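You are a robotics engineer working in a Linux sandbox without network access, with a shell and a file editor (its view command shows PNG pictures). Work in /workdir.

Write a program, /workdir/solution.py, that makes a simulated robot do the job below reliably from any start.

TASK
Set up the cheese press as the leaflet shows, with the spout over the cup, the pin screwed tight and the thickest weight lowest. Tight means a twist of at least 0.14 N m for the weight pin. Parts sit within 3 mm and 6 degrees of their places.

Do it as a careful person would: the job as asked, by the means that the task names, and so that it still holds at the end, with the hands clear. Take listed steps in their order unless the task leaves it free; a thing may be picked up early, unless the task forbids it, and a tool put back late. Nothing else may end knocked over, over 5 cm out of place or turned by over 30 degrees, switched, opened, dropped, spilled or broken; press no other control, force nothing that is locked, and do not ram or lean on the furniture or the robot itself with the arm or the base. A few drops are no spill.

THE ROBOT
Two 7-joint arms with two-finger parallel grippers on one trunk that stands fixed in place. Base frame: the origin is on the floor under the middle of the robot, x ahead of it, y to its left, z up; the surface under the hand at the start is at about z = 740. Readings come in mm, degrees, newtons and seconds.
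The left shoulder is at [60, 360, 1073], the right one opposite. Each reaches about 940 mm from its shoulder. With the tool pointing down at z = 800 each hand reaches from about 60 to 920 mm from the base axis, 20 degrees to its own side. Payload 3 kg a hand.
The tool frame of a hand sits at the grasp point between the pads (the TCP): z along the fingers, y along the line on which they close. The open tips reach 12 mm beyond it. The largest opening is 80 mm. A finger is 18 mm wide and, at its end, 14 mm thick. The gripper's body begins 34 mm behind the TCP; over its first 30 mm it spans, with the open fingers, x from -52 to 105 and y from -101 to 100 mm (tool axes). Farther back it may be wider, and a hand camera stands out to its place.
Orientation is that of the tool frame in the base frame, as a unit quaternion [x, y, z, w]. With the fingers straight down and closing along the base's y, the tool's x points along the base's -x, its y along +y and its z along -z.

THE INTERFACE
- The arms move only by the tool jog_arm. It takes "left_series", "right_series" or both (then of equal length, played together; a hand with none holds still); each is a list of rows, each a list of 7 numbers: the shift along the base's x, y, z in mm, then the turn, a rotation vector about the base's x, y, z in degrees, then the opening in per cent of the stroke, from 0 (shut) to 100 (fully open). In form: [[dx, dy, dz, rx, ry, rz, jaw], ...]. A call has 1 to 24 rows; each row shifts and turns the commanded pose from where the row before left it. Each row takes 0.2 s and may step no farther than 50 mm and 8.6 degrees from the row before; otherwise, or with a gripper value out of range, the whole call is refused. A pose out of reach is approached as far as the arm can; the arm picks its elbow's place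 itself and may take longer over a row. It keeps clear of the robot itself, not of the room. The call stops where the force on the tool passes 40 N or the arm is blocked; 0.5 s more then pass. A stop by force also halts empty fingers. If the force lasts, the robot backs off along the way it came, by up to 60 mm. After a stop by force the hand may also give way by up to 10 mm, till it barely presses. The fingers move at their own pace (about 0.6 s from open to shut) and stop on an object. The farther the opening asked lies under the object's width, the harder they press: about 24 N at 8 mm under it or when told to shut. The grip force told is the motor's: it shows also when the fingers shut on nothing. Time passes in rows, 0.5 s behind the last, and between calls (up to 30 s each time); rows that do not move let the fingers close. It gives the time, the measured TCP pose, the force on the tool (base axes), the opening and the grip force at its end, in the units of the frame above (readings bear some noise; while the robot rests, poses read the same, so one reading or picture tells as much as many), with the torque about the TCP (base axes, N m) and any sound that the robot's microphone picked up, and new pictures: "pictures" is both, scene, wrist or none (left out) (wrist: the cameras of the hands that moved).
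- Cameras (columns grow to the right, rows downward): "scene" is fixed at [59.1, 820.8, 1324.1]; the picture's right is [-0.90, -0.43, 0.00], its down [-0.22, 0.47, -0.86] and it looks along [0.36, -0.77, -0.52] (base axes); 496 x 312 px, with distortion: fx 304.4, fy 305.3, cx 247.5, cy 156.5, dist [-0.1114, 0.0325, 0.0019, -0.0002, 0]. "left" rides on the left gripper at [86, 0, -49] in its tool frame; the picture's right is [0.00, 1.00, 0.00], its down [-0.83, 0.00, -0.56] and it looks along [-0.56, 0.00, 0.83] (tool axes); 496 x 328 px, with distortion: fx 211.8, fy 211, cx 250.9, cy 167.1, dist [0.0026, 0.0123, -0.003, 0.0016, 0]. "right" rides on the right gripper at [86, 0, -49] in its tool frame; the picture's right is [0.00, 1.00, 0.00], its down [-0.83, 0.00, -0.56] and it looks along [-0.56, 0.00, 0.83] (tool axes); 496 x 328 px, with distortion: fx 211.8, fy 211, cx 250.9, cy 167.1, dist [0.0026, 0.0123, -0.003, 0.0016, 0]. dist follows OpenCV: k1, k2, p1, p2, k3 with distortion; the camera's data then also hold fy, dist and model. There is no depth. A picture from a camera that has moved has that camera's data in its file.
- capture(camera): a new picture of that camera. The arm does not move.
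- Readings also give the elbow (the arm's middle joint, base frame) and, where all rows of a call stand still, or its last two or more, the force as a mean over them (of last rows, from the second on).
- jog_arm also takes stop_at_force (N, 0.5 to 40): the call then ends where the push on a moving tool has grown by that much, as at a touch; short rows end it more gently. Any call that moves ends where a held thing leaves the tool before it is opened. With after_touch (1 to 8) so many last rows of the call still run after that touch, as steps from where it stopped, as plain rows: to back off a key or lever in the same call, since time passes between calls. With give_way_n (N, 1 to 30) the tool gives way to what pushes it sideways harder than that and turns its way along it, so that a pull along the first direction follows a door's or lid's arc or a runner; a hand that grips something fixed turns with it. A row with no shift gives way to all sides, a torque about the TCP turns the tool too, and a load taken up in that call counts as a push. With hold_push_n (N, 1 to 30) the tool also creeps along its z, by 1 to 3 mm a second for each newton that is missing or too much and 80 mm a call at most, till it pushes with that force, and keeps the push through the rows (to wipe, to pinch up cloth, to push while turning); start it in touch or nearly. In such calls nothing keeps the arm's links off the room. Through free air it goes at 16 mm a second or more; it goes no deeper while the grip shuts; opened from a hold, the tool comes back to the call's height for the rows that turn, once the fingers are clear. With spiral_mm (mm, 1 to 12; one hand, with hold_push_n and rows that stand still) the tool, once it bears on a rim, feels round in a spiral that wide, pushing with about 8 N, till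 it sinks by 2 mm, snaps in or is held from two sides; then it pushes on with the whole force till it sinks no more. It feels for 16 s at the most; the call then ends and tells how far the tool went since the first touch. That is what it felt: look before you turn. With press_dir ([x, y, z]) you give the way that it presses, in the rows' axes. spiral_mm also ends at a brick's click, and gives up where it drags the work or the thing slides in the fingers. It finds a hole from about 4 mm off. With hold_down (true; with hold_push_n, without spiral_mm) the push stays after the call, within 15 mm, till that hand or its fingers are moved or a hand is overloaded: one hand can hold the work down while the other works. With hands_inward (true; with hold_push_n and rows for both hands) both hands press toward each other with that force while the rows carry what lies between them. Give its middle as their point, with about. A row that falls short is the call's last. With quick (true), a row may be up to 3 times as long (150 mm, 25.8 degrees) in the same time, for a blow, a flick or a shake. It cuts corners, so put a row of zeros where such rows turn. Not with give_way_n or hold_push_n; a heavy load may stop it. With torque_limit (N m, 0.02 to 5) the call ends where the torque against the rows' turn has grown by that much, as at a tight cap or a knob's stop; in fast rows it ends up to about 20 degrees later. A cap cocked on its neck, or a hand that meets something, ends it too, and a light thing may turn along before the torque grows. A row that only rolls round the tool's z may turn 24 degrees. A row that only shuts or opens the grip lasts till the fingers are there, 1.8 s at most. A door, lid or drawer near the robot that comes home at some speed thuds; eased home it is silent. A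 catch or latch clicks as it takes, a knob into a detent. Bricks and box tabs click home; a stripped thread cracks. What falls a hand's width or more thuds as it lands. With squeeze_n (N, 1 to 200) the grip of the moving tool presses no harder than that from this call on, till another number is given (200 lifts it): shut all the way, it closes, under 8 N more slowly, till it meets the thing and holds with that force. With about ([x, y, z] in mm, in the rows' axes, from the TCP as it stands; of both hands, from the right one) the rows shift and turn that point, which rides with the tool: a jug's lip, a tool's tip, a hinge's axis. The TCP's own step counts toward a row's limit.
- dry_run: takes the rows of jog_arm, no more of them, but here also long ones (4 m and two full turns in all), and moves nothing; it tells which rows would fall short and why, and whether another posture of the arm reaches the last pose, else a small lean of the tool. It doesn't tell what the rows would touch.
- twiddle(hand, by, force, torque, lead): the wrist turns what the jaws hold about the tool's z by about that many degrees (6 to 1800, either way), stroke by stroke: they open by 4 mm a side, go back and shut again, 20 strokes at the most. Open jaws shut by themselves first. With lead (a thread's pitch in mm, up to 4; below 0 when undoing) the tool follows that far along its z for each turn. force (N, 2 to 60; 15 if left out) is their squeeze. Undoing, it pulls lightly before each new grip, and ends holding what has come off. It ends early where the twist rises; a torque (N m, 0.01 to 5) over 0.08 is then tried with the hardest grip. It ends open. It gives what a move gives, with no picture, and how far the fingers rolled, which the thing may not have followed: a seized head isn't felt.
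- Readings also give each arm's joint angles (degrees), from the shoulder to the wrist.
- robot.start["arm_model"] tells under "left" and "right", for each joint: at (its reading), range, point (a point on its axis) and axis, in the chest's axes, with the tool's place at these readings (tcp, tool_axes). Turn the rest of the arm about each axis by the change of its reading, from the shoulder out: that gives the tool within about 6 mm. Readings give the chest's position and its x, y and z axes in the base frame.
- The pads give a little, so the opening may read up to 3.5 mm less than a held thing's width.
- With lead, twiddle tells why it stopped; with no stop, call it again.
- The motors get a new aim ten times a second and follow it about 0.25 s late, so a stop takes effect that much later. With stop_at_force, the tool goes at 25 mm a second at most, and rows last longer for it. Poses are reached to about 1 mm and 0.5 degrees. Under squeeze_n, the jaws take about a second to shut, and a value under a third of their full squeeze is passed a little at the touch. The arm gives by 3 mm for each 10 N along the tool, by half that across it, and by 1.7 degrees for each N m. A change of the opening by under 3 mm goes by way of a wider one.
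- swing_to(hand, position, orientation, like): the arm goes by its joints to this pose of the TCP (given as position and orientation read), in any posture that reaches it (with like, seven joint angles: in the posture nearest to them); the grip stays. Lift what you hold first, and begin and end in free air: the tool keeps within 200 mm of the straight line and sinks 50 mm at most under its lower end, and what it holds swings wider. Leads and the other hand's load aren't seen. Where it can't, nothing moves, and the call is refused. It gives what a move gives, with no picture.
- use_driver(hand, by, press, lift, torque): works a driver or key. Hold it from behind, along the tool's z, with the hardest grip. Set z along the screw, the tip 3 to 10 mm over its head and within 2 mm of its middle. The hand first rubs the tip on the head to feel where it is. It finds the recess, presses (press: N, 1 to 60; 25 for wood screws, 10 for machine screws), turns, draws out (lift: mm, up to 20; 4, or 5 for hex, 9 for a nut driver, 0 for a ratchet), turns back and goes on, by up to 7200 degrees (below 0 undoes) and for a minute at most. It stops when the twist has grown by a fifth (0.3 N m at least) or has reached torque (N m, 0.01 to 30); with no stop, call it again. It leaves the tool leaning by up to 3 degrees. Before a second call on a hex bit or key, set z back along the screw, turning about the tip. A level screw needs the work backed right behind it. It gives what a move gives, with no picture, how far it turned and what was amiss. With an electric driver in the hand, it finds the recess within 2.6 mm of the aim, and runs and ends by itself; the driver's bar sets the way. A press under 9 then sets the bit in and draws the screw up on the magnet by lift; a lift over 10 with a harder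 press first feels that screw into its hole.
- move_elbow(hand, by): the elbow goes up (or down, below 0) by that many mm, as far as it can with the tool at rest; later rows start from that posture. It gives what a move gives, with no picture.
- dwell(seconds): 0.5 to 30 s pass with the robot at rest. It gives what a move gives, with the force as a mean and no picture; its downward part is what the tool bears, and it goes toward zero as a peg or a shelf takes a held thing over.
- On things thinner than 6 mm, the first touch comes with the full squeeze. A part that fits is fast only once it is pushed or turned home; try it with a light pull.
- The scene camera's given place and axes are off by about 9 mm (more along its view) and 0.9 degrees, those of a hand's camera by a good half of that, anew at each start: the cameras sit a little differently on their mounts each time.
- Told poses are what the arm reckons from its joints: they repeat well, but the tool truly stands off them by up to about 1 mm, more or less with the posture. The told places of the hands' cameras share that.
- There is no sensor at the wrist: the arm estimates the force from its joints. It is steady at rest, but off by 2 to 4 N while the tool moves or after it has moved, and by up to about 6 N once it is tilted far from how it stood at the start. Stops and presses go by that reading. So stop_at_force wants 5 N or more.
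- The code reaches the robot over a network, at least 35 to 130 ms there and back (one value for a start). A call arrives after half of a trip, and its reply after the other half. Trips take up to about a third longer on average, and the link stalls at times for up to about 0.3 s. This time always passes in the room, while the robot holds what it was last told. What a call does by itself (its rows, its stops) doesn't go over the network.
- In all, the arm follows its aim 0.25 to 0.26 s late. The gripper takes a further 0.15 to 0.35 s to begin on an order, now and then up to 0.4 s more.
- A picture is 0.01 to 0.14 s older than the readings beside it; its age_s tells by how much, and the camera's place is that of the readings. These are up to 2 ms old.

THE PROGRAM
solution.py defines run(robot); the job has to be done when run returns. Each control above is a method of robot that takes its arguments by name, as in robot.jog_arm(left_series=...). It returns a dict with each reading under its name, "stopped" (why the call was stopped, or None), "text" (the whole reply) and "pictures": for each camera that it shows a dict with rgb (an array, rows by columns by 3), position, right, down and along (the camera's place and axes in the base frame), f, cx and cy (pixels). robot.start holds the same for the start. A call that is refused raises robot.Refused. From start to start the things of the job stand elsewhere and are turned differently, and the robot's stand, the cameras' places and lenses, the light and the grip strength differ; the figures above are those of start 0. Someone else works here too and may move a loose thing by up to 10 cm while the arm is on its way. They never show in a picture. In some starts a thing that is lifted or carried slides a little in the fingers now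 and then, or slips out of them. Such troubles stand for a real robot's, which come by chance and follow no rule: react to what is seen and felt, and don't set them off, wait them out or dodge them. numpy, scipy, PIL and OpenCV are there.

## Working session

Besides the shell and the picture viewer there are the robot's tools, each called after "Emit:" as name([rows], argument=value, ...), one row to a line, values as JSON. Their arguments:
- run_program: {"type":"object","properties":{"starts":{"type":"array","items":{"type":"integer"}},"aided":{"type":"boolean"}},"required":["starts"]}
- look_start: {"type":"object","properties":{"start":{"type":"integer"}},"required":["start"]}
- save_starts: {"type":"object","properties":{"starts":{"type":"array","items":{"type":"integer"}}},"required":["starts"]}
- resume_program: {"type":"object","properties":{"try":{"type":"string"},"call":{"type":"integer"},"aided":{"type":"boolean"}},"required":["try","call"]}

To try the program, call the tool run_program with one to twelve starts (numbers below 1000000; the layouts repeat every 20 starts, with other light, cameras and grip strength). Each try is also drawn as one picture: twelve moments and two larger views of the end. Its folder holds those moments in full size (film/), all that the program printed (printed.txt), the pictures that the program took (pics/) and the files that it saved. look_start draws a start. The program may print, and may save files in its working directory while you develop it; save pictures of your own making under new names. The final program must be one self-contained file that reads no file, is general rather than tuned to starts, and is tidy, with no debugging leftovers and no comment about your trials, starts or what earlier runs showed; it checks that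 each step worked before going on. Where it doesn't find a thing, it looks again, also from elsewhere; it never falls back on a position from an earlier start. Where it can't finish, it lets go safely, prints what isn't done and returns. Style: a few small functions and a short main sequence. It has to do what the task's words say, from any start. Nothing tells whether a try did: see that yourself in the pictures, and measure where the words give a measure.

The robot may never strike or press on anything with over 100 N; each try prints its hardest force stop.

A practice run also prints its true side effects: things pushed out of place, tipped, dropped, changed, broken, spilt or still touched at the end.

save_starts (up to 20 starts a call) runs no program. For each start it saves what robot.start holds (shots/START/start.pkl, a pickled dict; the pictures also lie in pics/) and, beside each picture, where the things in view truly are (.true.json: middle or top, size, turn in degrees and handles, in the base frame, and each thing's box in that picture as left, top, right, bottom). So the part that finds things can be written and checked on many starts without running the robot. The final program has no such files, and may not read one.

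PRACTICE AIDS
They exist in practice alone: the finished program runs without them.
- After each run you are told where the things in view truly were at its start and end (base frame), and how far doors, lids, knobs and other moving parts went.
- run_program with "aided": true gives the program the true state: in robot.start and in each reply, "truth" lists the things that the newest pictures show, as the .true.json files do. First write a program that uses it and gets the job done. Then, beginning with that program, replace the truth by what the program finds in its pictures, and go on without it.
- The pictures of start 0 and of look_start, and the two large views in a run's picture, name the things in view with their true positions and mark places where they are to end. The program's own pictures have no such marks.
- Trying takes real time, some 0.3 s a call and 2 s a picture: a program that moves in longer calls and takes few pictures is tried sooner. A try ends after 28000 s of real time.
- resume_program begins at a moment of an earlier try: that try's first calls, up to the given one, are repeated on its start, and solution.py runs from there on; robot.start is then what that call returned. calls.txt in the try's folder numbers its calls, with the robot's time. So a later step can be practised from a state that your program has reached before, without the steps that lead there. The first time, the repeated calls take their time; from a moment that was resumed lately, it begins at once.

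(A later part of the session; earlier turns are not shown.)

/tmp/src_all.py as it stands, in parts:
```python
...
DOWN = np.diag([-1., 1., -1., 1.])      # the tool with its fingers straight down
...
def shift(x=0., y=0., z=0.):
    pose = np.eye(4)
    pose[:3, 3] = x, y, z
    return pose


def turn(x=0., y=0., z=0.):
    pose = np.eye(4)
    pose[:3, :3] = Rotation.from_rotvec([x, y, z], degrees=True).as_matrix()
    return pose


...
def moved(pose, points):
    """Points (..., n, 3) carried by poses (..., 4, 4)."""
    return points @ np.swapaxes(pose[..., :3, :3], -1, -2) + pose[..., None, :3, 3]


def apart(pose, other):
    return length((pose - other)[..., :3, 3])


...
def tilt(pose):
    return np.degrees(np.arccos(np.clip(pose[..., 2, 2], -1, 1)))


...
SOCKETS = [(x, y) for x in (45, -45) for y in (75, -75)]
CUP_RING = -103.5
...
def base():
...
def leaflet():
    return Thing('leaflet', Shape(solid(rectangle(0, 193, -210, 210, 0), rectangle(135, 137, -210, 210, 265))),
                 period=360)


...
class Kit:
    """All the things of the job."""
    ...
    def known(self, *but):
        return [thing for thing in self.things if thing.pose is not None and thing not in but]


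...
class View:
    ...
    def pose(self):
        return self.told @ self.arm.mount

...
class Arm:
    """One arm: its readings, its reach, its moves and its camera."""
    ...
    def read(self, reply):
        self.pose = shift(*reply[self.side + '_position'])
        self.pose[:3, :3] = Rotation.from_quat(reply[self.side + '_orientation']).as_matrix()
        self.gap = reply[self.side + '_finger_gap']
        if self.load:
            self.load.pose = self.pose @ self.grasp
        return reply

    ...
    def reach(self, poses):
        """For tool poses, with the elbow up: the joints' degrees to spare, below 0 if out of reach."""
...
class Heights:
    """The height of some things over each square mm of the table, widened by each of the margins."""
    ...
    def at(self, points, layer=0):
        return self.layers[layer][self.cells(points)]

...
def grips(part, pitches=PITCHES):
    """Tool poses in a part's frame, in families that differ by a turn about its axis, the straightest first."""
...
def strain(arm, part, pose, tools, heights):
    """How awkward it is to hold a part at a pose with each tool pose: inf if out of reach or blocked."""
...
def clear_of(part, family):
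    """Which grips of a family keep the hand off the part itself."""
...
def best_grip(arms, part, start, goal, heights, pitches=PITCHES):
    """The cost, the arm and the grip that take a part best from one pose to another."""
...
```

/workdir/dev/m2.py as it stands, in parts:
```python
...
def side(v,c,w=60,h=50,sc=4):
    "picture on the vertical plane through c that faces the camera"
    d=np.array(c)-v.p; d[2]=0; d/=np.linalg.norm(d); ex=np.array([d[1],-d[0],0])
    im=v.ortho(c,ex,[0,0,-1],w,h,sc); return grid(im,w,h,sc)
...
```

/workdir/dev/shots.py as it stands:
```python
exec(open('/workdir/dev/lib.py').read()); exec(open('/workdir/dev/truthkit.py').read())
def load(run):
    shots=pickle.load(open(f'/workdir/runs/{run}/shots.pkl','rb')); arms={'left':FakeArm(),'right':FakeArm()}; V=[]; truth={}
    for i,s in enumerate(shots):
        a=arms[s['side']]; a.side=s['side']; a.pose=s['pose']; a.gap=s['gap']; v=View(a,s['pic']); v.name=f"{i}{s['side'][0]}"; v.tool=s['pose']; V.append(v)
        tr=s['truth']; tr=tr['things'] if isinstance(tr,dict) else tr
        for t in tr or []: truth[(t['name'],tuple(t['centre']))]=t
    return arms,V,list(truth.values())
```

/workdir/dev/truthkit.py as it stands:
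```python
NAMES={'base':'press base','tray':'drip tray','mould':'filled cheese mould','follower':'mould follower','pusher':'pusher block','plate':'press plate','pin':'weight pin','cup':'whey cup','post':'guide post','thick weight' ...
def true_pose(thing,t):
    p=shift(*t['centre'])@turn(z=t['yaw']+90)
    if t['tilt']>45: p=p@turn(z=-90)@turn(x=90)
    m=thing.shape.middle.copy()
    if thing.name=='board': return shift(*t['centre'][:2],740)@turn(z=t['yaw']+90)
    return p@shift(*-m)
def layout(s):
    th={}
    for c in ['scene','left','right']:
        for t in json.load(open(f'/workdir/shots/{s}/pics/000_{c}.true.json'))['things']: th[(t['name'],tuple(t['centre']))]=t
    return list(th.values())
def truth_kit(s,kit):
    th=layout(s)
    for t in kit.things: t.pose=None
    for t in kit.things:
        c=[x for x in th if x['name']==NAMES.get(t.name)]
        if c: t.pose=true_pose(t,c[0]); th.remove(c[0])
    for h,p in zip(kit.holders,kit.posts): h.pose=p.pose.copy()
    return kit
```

```bash
cd /workdir; cat > dev/t_plan.py <<'EOF'
exec(open('/workdir/dev/lib.py').read()); exec(open('/workdir/dev/truthkit.py').read())
kit=Kit(); J=float(sys.argv[1])
for s in map(int,sys.argv[2:]):
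    rng=np.random.default_rng(s)
    rb=types.SimpleNamespace(start=pickle.load(open(f'/workdir/shots/{s}/start.pkl','rb'))); arms=[Arm(rb,'left'),Arm(rb,'right')]
    truth_kit(s,kit); B=kit.base.pose
    if kit.leaflet.pose is None: kit.leaflet.pose=shift(moved(B,kit.base.shape.middle[None])[0,0]+200,B[1,3],740)@turn(z=5)
    socks=sorted(SOCKETS,key=lambda q:-apart(B@shift(*q),kit.posts[0].pose)); posts=sorted(kit.posts,key=lambda p:apart(p.pose,B))
    steps=[(kit.cup,shift(CUP_RING,0,3.5))]+[(p,shift(*q,28)) for p,q in zip(posts,socks)]+[(kit.tray,shift(z=50)),(kit.mould,shift(z=54)),(kit.follower,shift(z=109)),(kit.pusher,shift(z=119)),(kit.plate,shift(z=159)),(kit.pin,shift(z=199))]+[(w,shift(z=z)) for w,z in zip(kit.weights,(190,203,221))]
    t0=time.time(); out=[]
    for part,seat in steps:
        if part.pose is None: out.append(part.name+' unseen'); part.pose=B@seat; continue
        H=Heights(kit.known(part))
        if J and part.name!='post':
            for _ in range(50):
                a=rng.uniform(0,7); P=shift(J*np.cos(a),J*np.sin(a))@part.pose
                if Heights(kit.known(part,*kit.boards)).at(moved(P,part.shape.sparse),3).max()<=740: P[2,3]=max(P[2,3],H.at(moved(P,part.shape.sparse)).max()); part.pose=P; break
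        c,arm,g=best_grip(arms,part,part.pose,B@seat,H)
        out.append(f"{part.name[:5]} "+(f"{c:.1f}{arm.side[0]}/{tilt(g@DOWN):.0f}" if arm else f'NONE{part.pose[:2,3].round()}')); part.pose=B@seat
        if part is kit.pin: part.pose=B@shift(z=193)
    print(s,' '.join(out),round(time.time()-t0),flush=True)
EOF
export OMP_NUM_THREADS=1; (python3 dev/t_plan.py 0 $(seq 0 19) > /tmp/a.txt 2>&1 &  python3 dev/t_plan.py 90 $(seq 0 19) > /tmp/b.txt 2>&1; wait); cat /tmp/a.txt; echo; cat /tmp/b.txt
```

```text
0 cup 0.5r/0 post 0.1r/0 post 0.1r/0 post 0.2r/0 post 0.0r/0 tray 3.2l/10 mould 5.0l/10 follo 5.1r/10 pushe 0.7r/0 plate 0.1l/0 pin 1.6r/10 thick 0.3r/0 mediu 1.0r/0 thin  3.6r/10 7
1 cup 0.8r/0 post 0.1r/0 post 0.1r/0 post 0.1r/0 post 0.0r/0 tray 7.3l/0 mould 1.2l/0 follo 1.7r/0 pushe 0.6r/0 plate 0.0l/0 pin 17.1r/42 thick 0.4r/0 mediu 0.9r/0 thin  2.4r/10 7
2 cup 0.2r/0 post 0.0r/0 post 1.0r/10 post 0.1r/0 post 0.0r/0 tray 7.4l/0 mould 1.6l/0 follo 1.6r/0 pushe 2.3r/10 plate 0.0l/0 pin 0.1r/0 thick 0.1r/0 mediu 0.9r/0 thin  0.1r/0 7
3 cup 0.6r/0 post 0.1r/0 post 1.0r/10 post 0.1r/0 post 0.0r/0 tray 5.6r/10 mould 1.6l/0 follo 1.6r/0 pushe 0.6r/0 plate 0.1l/0 pin 4.6r/20 thick 0.1r/0 mediu 0.7r/0 thin  0.5r/0 7
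4 cup 0.2r/0 post 0.2r/0 post 2.8r/10 post 0.1r/0 post 0.1r/0 tray 4.1l/10 mould 1.2l/0 follo 1.6r/0 pushe 0.5r/0 plate 0.1l/0 pin 0.2r/0 thick 0.2r/0 mediu 0.7r/0 thin  0.5r/0 6
5 cup 0.1r/0 post 0.1r/0 post 0.1r/0 post 0.1r/0 post 0.0r/0 tray 6.3l/10 mould 1.4l/0 follo 1.7r/0 pushe 1.2r/0 plate 0.5l/0 pin 0.5r/0 thick 0.2r/0 mediu 0.7r/0 thin  0.1r/0 7
6 cup 4.4r/10 post 0.2r/0 post 0.6r/0 post 0.1r/0 post 0.0r/0 tray 5.4l/10 mould 1.3l/0 follo 1.4r/0 pushe 0.8r/0 plate 0.2l/0 pin 0.1r/0 thick 2.4r/10 mediu 1.5r/0 thin  0.3r/0 7
7 cup 0.2r/0 post 0.0r/0 post 0.1r/0 post 0.1r/0 post 0.0r/0 tray 4.2l/10 mould 1.4l/0 follo 1.6r/0 pushe 0.9r/0 plate 0.1l/0 pin 0.3r/0 thick 0.7r/0 mediu 0.8l/0 thin  0.8r/0 8
8 cup 0.5r/0 post 0.2r/0 post 3.4r/20 post 0.1r/0 post 0.2r/0 tray 4.5l/10 mould 1.2l/0 follo 3.8r/10 pushe 0.6r/0 plate 0.1l/0 pin NONE[ 626. -511.] thick 0.7r/0 mediu 0.6l/0 thin  0.8r/0 8
9 cup 0.2r/0 post 0.1r/0 post 0.1r/0 post 0.2r/0 post 0.0r/0 tray 4.8r/10 mould 2.0l/0 follo 1.6r/0 pushe 2.6r/10 plate 0.1l/0 pin 0.1r/0 thick 2.6r/10 mediu 2.7r/10 thin  0.2r/0 8
10 cup 0.4r/0 post 0.2r/0 post 0.7r/0 post 0.1r/0 post 0.0r/0 tray 8.2l/10 mould 3.7l/10 follo 1.6r/0 pushe 0.5r/0 plate 0.1l/0 pin 0.1r/0 thick 4.6r/10 mediu 2.6r/10 thin  1.2r/0 8
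11 cup 0.3r/0 post 0.1r/0 post 0.1r/0 post 0.2r/0 post 0.0r/0 tray 2.8l/10 mould 2.1l/0 follo 2.2r/0 pushe 4.2r/10 plate 0.1l/0 pin 0.0r/0 thick 1.0l/0 mediu 0.6r/0 thin  0.3r/0 7
12 cup 0.6r/0 post 0.1r/0 post 0.2r/0 post 0.1r/0 post 0.0r/0 tray 20.9r/10 mould 1.3l/0 follo 1.6r/0 pushe 0.5r/0 plate 0.0l/0 pin NONE[ 751. -116.] thick 0.5r/0 mediu 0.8r/0 thin  0.2r/0 7
13 cup 0.2r/0 post 0.1r/0 post 0.1r/0 post 0.2r/0 post 0.0r/0 tray 6.6l/0 mould 1.2l/0 follo 1.7r/0 pushe 0.6r/0 plate 0.0l/0 pin 0.2r/0 thick 1.2r/0 mediu 0.6r/0 thin  0.9r/0 7
14 cup 1.2l/0 post 0.1r/0 post 0.1r/0 post 0.2r/0 post 0.0r/0 tray 5.5r/10 mould 4.1l/10 follo 5.0r/10 pushe 0.7r/0 plate 0.1l/0 pin 0.1r/0 thick 0.3r/0 mediu 1.5r/0 thin  0.7r/0 8
15 cup 0.5r/0 post 0.2r/0 post 0.2r/0 post 0.3r/0 post 0.1r/0 tray 2.7l/10 mould 2.4r/0 follo 1.9r/0 pushe 2.6r/10 plate 0.2l/0 pin 0.9r/0 thick 0.2r/0 mediu 9.7r/30 thin  1.0l/0 7
16 cup 0.1r/0 post 0.1r/0 post 1.0r/10 post 0.1r/0 post 0.0r/0 tray 6.1l/20 mould 1.5l/0 follo 5.4r/20 pushe 0.6r/0 plate 0.3l/0 pin 8.6r/30 thick 0.1r/0 mediu 0.7r/0 thin  0.1r/0 7
17 cup 0.6r/0 post 0.1r/0 post 0.1r/0 post 0.4r/0 post 0.1r/0 tray 3.2l/10 mould 6.1l/20 follo 1.6r/0 pushe 0.7r/0 plate 0.1l/0 pin 5.9r/20 thick 1.9r/10 mediu 1.8r/0 thin  0.4r/0 7
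18 cup 0.2r/0 post 0.1r/0 post 0.2r/0 post 0.1r/0 post 0.0r/0 tray 5.4l/10 mould 1.7l/0 follo 2.4r/0 pushe 0.6r/0 plate 0.0l/0 pin 0.1r/0 thick 1.6r/10 mediu 0.6r/0 thin  0.2r/0 8
19 cup 0.2r/0 post 0.1r/0 post 0.4r/0 post 0.1r/0 post 0.0r/0 tray 2.9l/10 mould 1.4l/0 follo 1.6r/0 pushe 0.5r/0 plate 0.1l/0 pin 0.0r/0 thick 0.0r/0 mediu 0.6r/0 thin  1.1r/0 6

0 cup 0.4r/0 post 0.1r/0 post 0.1r/0 post 0.2r/0 post 0.0r/0 tray 4.4l/10 mould 2.1l/0 follo 8.3r/20 pushe 0.5r/0 plate 0.3l/0 pin 0.3r/0 thick 0.1r/0 mediu 1.0l/0 thin  1.0r/0 7
1 cup 2.3r/10 post 0.1r/0 post 0.1r/0 post 0.1r/0 post 0.0r/0 tray 10.9r/10 mould 1.7l/0 follo 1.8r/0 pushe 0.8r/0 plate 0.1l/0 pin 17.2r/42 thick 0.8r/0 mediu 1.6l/0 thin  0.8r/0 9
2 cup 0.7r/0 post 0.0r/0 post 1.0r/10 post 0.1r/0 post 0.0r/0 tray NONE[388. 389.] mould 1.3l/0 follo 1.6r/0 pushe 3.7r/10 plate 0.1l/0 pin 0.0r/0 thick 0.1r/0 mediu 0.9r/0 thin  0.2r/0 7
3 cup 0.2r/0 post 0.1r/0 post 1.0r/10 post 0.1r/0 post 0.0r/0 tray 5.9r/10 mould 1.5l/0 follo 1.6r/0 pushe 0.7r/0 plate 0.2l/0 pin NONE[ 947. -521.] thick 0.0r/0 mediu 0.9r/0 thin  2.2r/10 8
4 cup 3.7r/20 post 0.2r/0 post 2.8r/10 post 0.1r/0 post 0.1r/0 tray 7.4l/0 mould 1.2l/0 follo 1.6r/0 pushe 0.5r/0 plate 0.1l/0 pin 0.2r/0 thick 0.1r/0 mediu 0.7r/0 thin  1.1r/0 8
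5 cup 0.2r/0 post 0.1r/0 post 0.1r/0 post 0.1r/0 post 0.0r/0 tray 3.8r/10 mould 1.5l/0 follo 1.8r/0 pushe 0.6r/0 plate 0.5l/0 pin 0.9r/10 thick 0.3r/0 mediu 1.4r/0 thin  0.0r/0 7
6 cup 0.8r/0 post 0.2r/0 post 0.6r/0 post 0.1r/0 post 0.0r/0 tray 5.5r/10 mould 1.9l/0 follo 1.4r/0 pushe 1.3r/10 plate 0.3l/0 pin 0.1r/0 thick 0.5r/0 mediu 0.7r/0 thin  0.2r/0 8
7 cup 0.2r/0 post 0.0r/0 post 0.1r/0 post 0.1r/0 post 0.0r/0 tray 8.6l/20 mould 1.5l/0 follo 1.6r/0 pushe 1.0r/0 plate 0.1l/0 pin 1.6r/10 thick 1.0l/0 mediu 0.9r/0 thin  0.2r/0 8
8 cup 5.2r/20 post 0.2r/0 post 3.4r/20 post 0.1r/0 post 0.2r/0 tray 7.1l/0 mould 1.2l/0 follo NONE[ 949. -261.] pushe 0.7r/0 plate 0.1l/0 pin NONE[ 606. -423.] thick 0.6r/0 mediu 0.6l/0 thin  0.5r/0 7
9 cup 0.2r/0 post 0.1r/0 post 0.1r/0 post 0.2r/0 post 0.0r/0 tray 14.5r/10 mould 2.2r/0 follo 1.6r/0 pushe 1.0r/0 plate 0.1l/0 pin 0.2r/0 thick 0.7r/0 mediu 0.6r/0 thin  0.5r/0 9
10 cup 0.4r/0 post 0.2r/0 post 0.7r/0 post 0.1r/0 post 0.0r/0 tray 8.5l/10 mould 2.6r/0 follo 1.5r/0 pushe 1.3r/0 plate 0.1l/0 pin 0.1r/0 thick 11.0r/30 mediu 6.1r/20 thin  0.4r/0 8
11 cup 1.5r/10 post 0.1r/0 post 0.1r/0 post 0.2r/0 post 0.0r/0 tray 3.6r/10 mould 1.3l/0 follo 2.4r/0 pushe 11.7r/30 plate 0.1l/0 pin 0.4r/0 thick 0.9r/0 mediu 0.8r/0 thin  0.2r/0 8
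12 cup NONE[ 925. -399.] post 0.1r/0 post 0.2r/0 post 0.1r/0 post 0.0r/0 tray 9.5l/0 mould 1.3l/0 follo 1.6r/0 pushe 0.5r/0 plate 0.1l/0 pin NONE[774. -29.] thick 0.3r/0 mediu 1.0r/0 thin  9.4r/30 8
13 cup 0.1r/0 post 0.1r/0 post 0.1r/0 post 0.2r/0 post 0.0r/0 tray 6.3r/10 mould 1.1l/0 follo 2.0r/0 pushe 0.6r/0 plate 0.1l/0 pin 0.2r/0 thick 0.2r/0 mediu 0.7r/0 thin  1.1r/0 7
14 cup 1.2l/0 post 0.1r/0 post 0.1r/0 post 0.2r/0 post 0.0r/0 tray 3.9l/0 mould 2.1l/0 follo 2.9r/10 pushe 1.5r/0 plate 0.1l/0 pin 0.1r/0 thick 0.1r/0 mediu 4.3r/10 thin  1.8r/10 9
15 cup 0.4r/0 post 0.2r/0 post 0.2r/0 post 0.3r/0 post 0.1r/0 tray 2.6l/10 mould 13.8l/30 follo 2.6r/0 pushe 1.1r/0 plate 0.2l/0 pin 0.3r/0 thick 1.3r/0 mediu 10.1r/30 thin  NONE[ 205. -269.] 6
16 cup 0.1r/0 post 0.1r/0 post 1.0r/10 post 0.1r/0 post 0.0r/0 tray 3.9r/10 mould 1.4l/0 follo 2.6r/10 pushe 0.6r/0 plate 0.3l/0 pin 0.1r/0 thick 0.1r/0 mediu 1.0r/0 thin  0.1r/0 7
17 cup 0.4r/0 post 0.1r/0 post 0.1r/0 post 0.4r/0 post 0.1r/0 tray 3.7l/10 mould 13.5l/30 follo 2.8r/0 pushe 0.9r/0 plate 0.2l/0 pin 4.3r/10 thick 0.4r/0 mediu 1.6r/0 thin  0.8r/0 7
18 cup 0.2r/0 post 0.1r/0 post 0.2r/0 post 0.1r/0 post 0.0r/0 tray 3.5r/10 mould 1.6l/0 follo 4.5r/10 pushe 1.2r/0 plate 0.0l/0 pin 0.2r/0 thick 0.5r/0 mediu 0.5r/0 thin  0.2r/0 8
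19 cup 0.8r/0 post 0.1r/0 post 0.4r/0 post 0.1r/0 post 0.0r/0 tray 5.3l/10 mould 1.5l/0 follo 1.6r/0 pushe 0.7r/0 plate 0.1l/0 pin 0.0r/0 thick 0.1r/0 mediu 0.7r/0 thin  1.6r/10 7
```

```bash
cd /workdir; cat > /tmp/q.py <<'EOF'
exec(open('/workdir/dev/lib.py').read()); exec(open('/workdir/dev/truthkit.py').read())
kit=Kit()
for s in (8,1):
    rb=types.SimpleNamespace(start=pickle.load(open(f'/workdir/shots/{s}/start.pkl','rb'))); arms=[Arm(rb,'left'),Arm(rb,'right')]
    truth_kit(s,kit); B=kit.base.pose; print([t for t in layout(s) if 'pin' in t['name']])
    if kit.leaflet.pose is None: kit.leaflet.pose=shift(moved(B,kit.base.shape.middle[None])[0,0]+200,B[1,3],740)@turn(z=5)
    steps=[(kit.cup,shift(CUP_RING,0,3.5))]+[(p,shift(*q,28)) for p,q in zip(kit.posts,SOCKETS)]+[(kit.tray,shift(z=50)),(kit.mould,shift(z=54)),(kit.follower,shift(z=109)),(kit.pusher,shift(z=119)),(kit.plate,shift(z=159))]
    for p,q in steps: p.pose=B@q
    part=kit.pin; H=Heights(kit.known(part)); goal=B@shift(z=199)
    for flip in (0,1):
        start=part.pose if not flip else part.pose@turn(y=180)@shift(z=-58)
        print('axis',start[:3,2])
        for pitch,fam in grips(part):
            if abs(pitch)<40: continue
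            for arm in arms:
                a=strain(arm,part,start,start@fam,H); b=strain(arm,part,goal,goal@fam,H)
                print(flip,pitch,arm.side,'take',a.min().round(1),np.isfinite(a).sum(),(arm.reach(start@fam)>0).sum(),'give',b.min().round(1),np.isfinite(b).sum(),(arm.reach(goal@fam)>0).sum(),clear_of(part,fam).sum())
EOF
python3 /tmp/q.py
```

```text
[{'name': 'weight pin', 'centre': [626.0, -482.0, 752.0], 'size': [24.0, 24.0, 58.0], 'yaw': -180.0, 'tilt': 90, 'foot_top_z': [738.0, 766.0], 'box': [84, 91, 134, 108]}]
axis [-0.  1.  0.]
0 42 left take inf 0 0 give 7.0 36 37 72
0 42 right take inf 0 24 give 7.0 35 37 72
0 -42 left take inf 0 0 give 7.6 35 37 72
0 -42 right take inf 0 12 give 7.8 30 33 72
0 65 left take inf 0 0 give inf 0 12 72
0 65 right take 3.3 1 18 give inf 0 11 72
0 -65 left take inf 0 0 give 17.3 24 24 72
0 -65 right take inf 0 10 give 17.4 22 22 72
axis [ 0. -1. -0.]
1 42 left take inf 0 0 give 7.0 36 37 72
1 42 right take 9.5 1 42 give 7.0 35 37 72
1 -42 left take inf 0 0 give 7.6 35 37 72
1 -42 right take inf 0 33 give 7.8 30 33 72
1 65 left take inf 0 0 give inf 0 12 72
1 65 right take 2.9 1 18 give inf 0 11 72
1 -65 left take inf 0 0 give 17.3 24 24 72
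1 -65 right take 3.3 1 17 give 17.4 22 22 72
[{'name': 'weight pin', 'centre': [701.0, -521.0, 752.0], 'size': [24.0, 24.0, 58.0], 'yaw': -177.0, 'tilt': 90, 'foot_top_z': [735.0, 769.0], 'box': [123, 171, 154, 182]}]
axis [-0.05  1.    0.  ]
0 42 left take inf 0 0 give 7.1 38 39 72
0 42 right take 10.0 1 18 give 7.1 40 43 72
0 -42 left take inf 0 0 give 7.4 43 45 72
0 -42 right take inf 0 7 give 7.2 50 55 72
0 65 left take inf 0 0 give 20.8 2 15 72
0 65 right take 3.4 1 15 give 20.8 3 17 72
0 -65 left take inf 0 0 give 17.1 28 30 72
0 -65 right take inf 0 8 give 17.0 33 34 72
axis [ 0.05 -1.   -0.  ]
1 42 left take inf 0 0 give 7.1 38 39 72
1 42 right take 9.6 1 28 give 7.1 40 43 72
1 -42 left take inf 0 0 give 7.4 43 45 72
1 -42 right take inf 0 18 give 7.2 50 55 72
1 65 left take inf 0 0 give 20.8 2 15 72
1 65 right take 2.9 1 16 give 20.8 3 17 72
1 -65 left take inf 0 0 give 17.1 28 30 72
1 -65 right take 3.4 1 14 give 17.0 33 34 72
```

```bash
cd /workdir; ls runs/003_start17 runs/004_start17 | head -70; cat runs/004_start17/calls.txt | head -40; cat > /tmp/q.py <<'EOF'
exec(open('/workdir/dev/shots.py').read())
print([ (t['centre'],t['yaw'],t['tilt']) for s in range(20) for t in layout(s) if t['name']=='press base'])
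print([ (t['centre'][2],t['tilt']) for s in range(20) for t in layout(s) if t['name']=='press plate'])
print(set( (t['centre'][2],t['tilt']) for s in range(20) for t in layout(s) if t['name']=='guide post'))
for f in sorted(glob.glob('/workdir/runs/00[34]_start17/*.pkl'),key=os.path.getmtime):
    r=pickle.load(open(f,'rb')); tr=r.get('truth') if isinstance(r,dict) else None
    if tr:
        tr=tr['things'] if isinstance(tr,dict) else tr
        print(f[14:],[ (t['centre'],t['yaw'],t['tilt']) for t in tr if t['name']=='press base'])
EOF
python3 /tmp/q.py
```

```text
runs/003_start17:
calls.txt
film
film.png
l0.pkl
l1.pkl
pics
printed.txt
solution.py

runs/004_start17:
base0.pkl
base1.pkl
base2.pkl
base3.pkl
calls.txt
cup0.pkl
film
film.png
fol0.pkl
leaf0.pkl
leaf1.pkl
leaf2.pkl
leaf3.pkl
leaf4.pkl
mould0.pkl
mould1.pkl
pics
pin0.pkl
plate0.pkl
plate1.pkl
post0.pkl
post1.pkl
printed.txt
solution.py
tray0.pkl
tray1.pkl
w0.pkl
1 2.8 s jog_arm
2 4.0 s jog_arm
3 6.8 s jog_arm
4 6.9 s capture
5 8.3 s jog_arm
6 8.4 s capture
7 9.7 s jog_arm
8 9.8 s capture
9 12.6 s jog_arm
10 12.7 s capture
11 14.7 s jog_arm
12 14.8 s capture
13 17.8 s jog_arm
14 19.6 s jog_arm
15 19.7 s capture
16 21.3 s jog_arm
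17 21.4 s capture
18 22.7 s jog_arm
19 22.8 s capture
20 24.9 s jog_arm
21 25.0 s capture
22 27.2 s jog_arm
23 28.8 s jog_arm
24 28.9 s capture
25 30.2 s jog_arm
26 30.3 s capture
27 31.7 s jog_arm
28 34.5 s jog_arm
29 34.7 s capture
30 36.1 s jog_arm
31 36.2 s capture
32 37.9 s jog_arm
33 38.0 s capture
34 40.2 s jog_arm
35 42.2 s jog_arm
36 42.4 s capture
37 45.1 s jog_arm
38 47.8 s jog_arm
39 47.9 s capture
40 49.5 s jog_arm
[([487.0, -44.0, 767.0], -100.0, 0), ([573.0, -31.0, 767.0], -88.0, 0), ([587.0, 77.0, 767.0], -87.0, 0), ([668.0, -32.0, 767.0], -90.0, 0), ([644.0, 55.0, 767.0], -90.0, 0), ([631.0, -122.0, 767.0], -87.0, 0), ([470.0, -128.0, 767.0], -1.0, 0), ([549.0, 26.0, 767.0], -88.0, 0), ([670.0, 32.0, 767.0], -87.0, 0), ([518.0, -82.0, 767.0], -90.0, 0), ([432.0, -31.0, 767.0], -177.0, 0), ([537.0, -88.0, 767.0], -87.0, 0), ([618.0, -32.0, 767.0], -90.0, 0), ([568.0, -82.0, 767.0], -90.0, 0), ([518.0, -77.0, 767.0], -94.0, 0), ([481.0, -117.0, 767.0], -94.0, 0), ([668.0, -32.0, 767.0], -90.0, 0), ([463.0, -82.0, 767.0], -90.0, 0), ([600.0, -9.0, 767.0], -92.0, 0), ([594.0, 27.0, 767.0], -89.0, 0)]
[(780.0, 0), (780.0, 0), (777.0, 3), (780.0, 0), (780.0, 0), (780.0, 0), (780.0, 0), (780.0, 0), (780.0, 0), (780.0, 0), (778.0, 4), (777.0, 3), (780.0, 0), (780.0, 0), (780.0, 0), (780.0, 6), (779.0, 10), (780.0, 0), (780.0, 0), (776.0, 5)]
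{(834.0, 0)}
003_start17/l0.pkl [([463.0, -82.0, 767.0], -90.0, 0)]
003_start17/l1.pkl [([463.0, -82.0, 767.0], -90.0, 0)]
```

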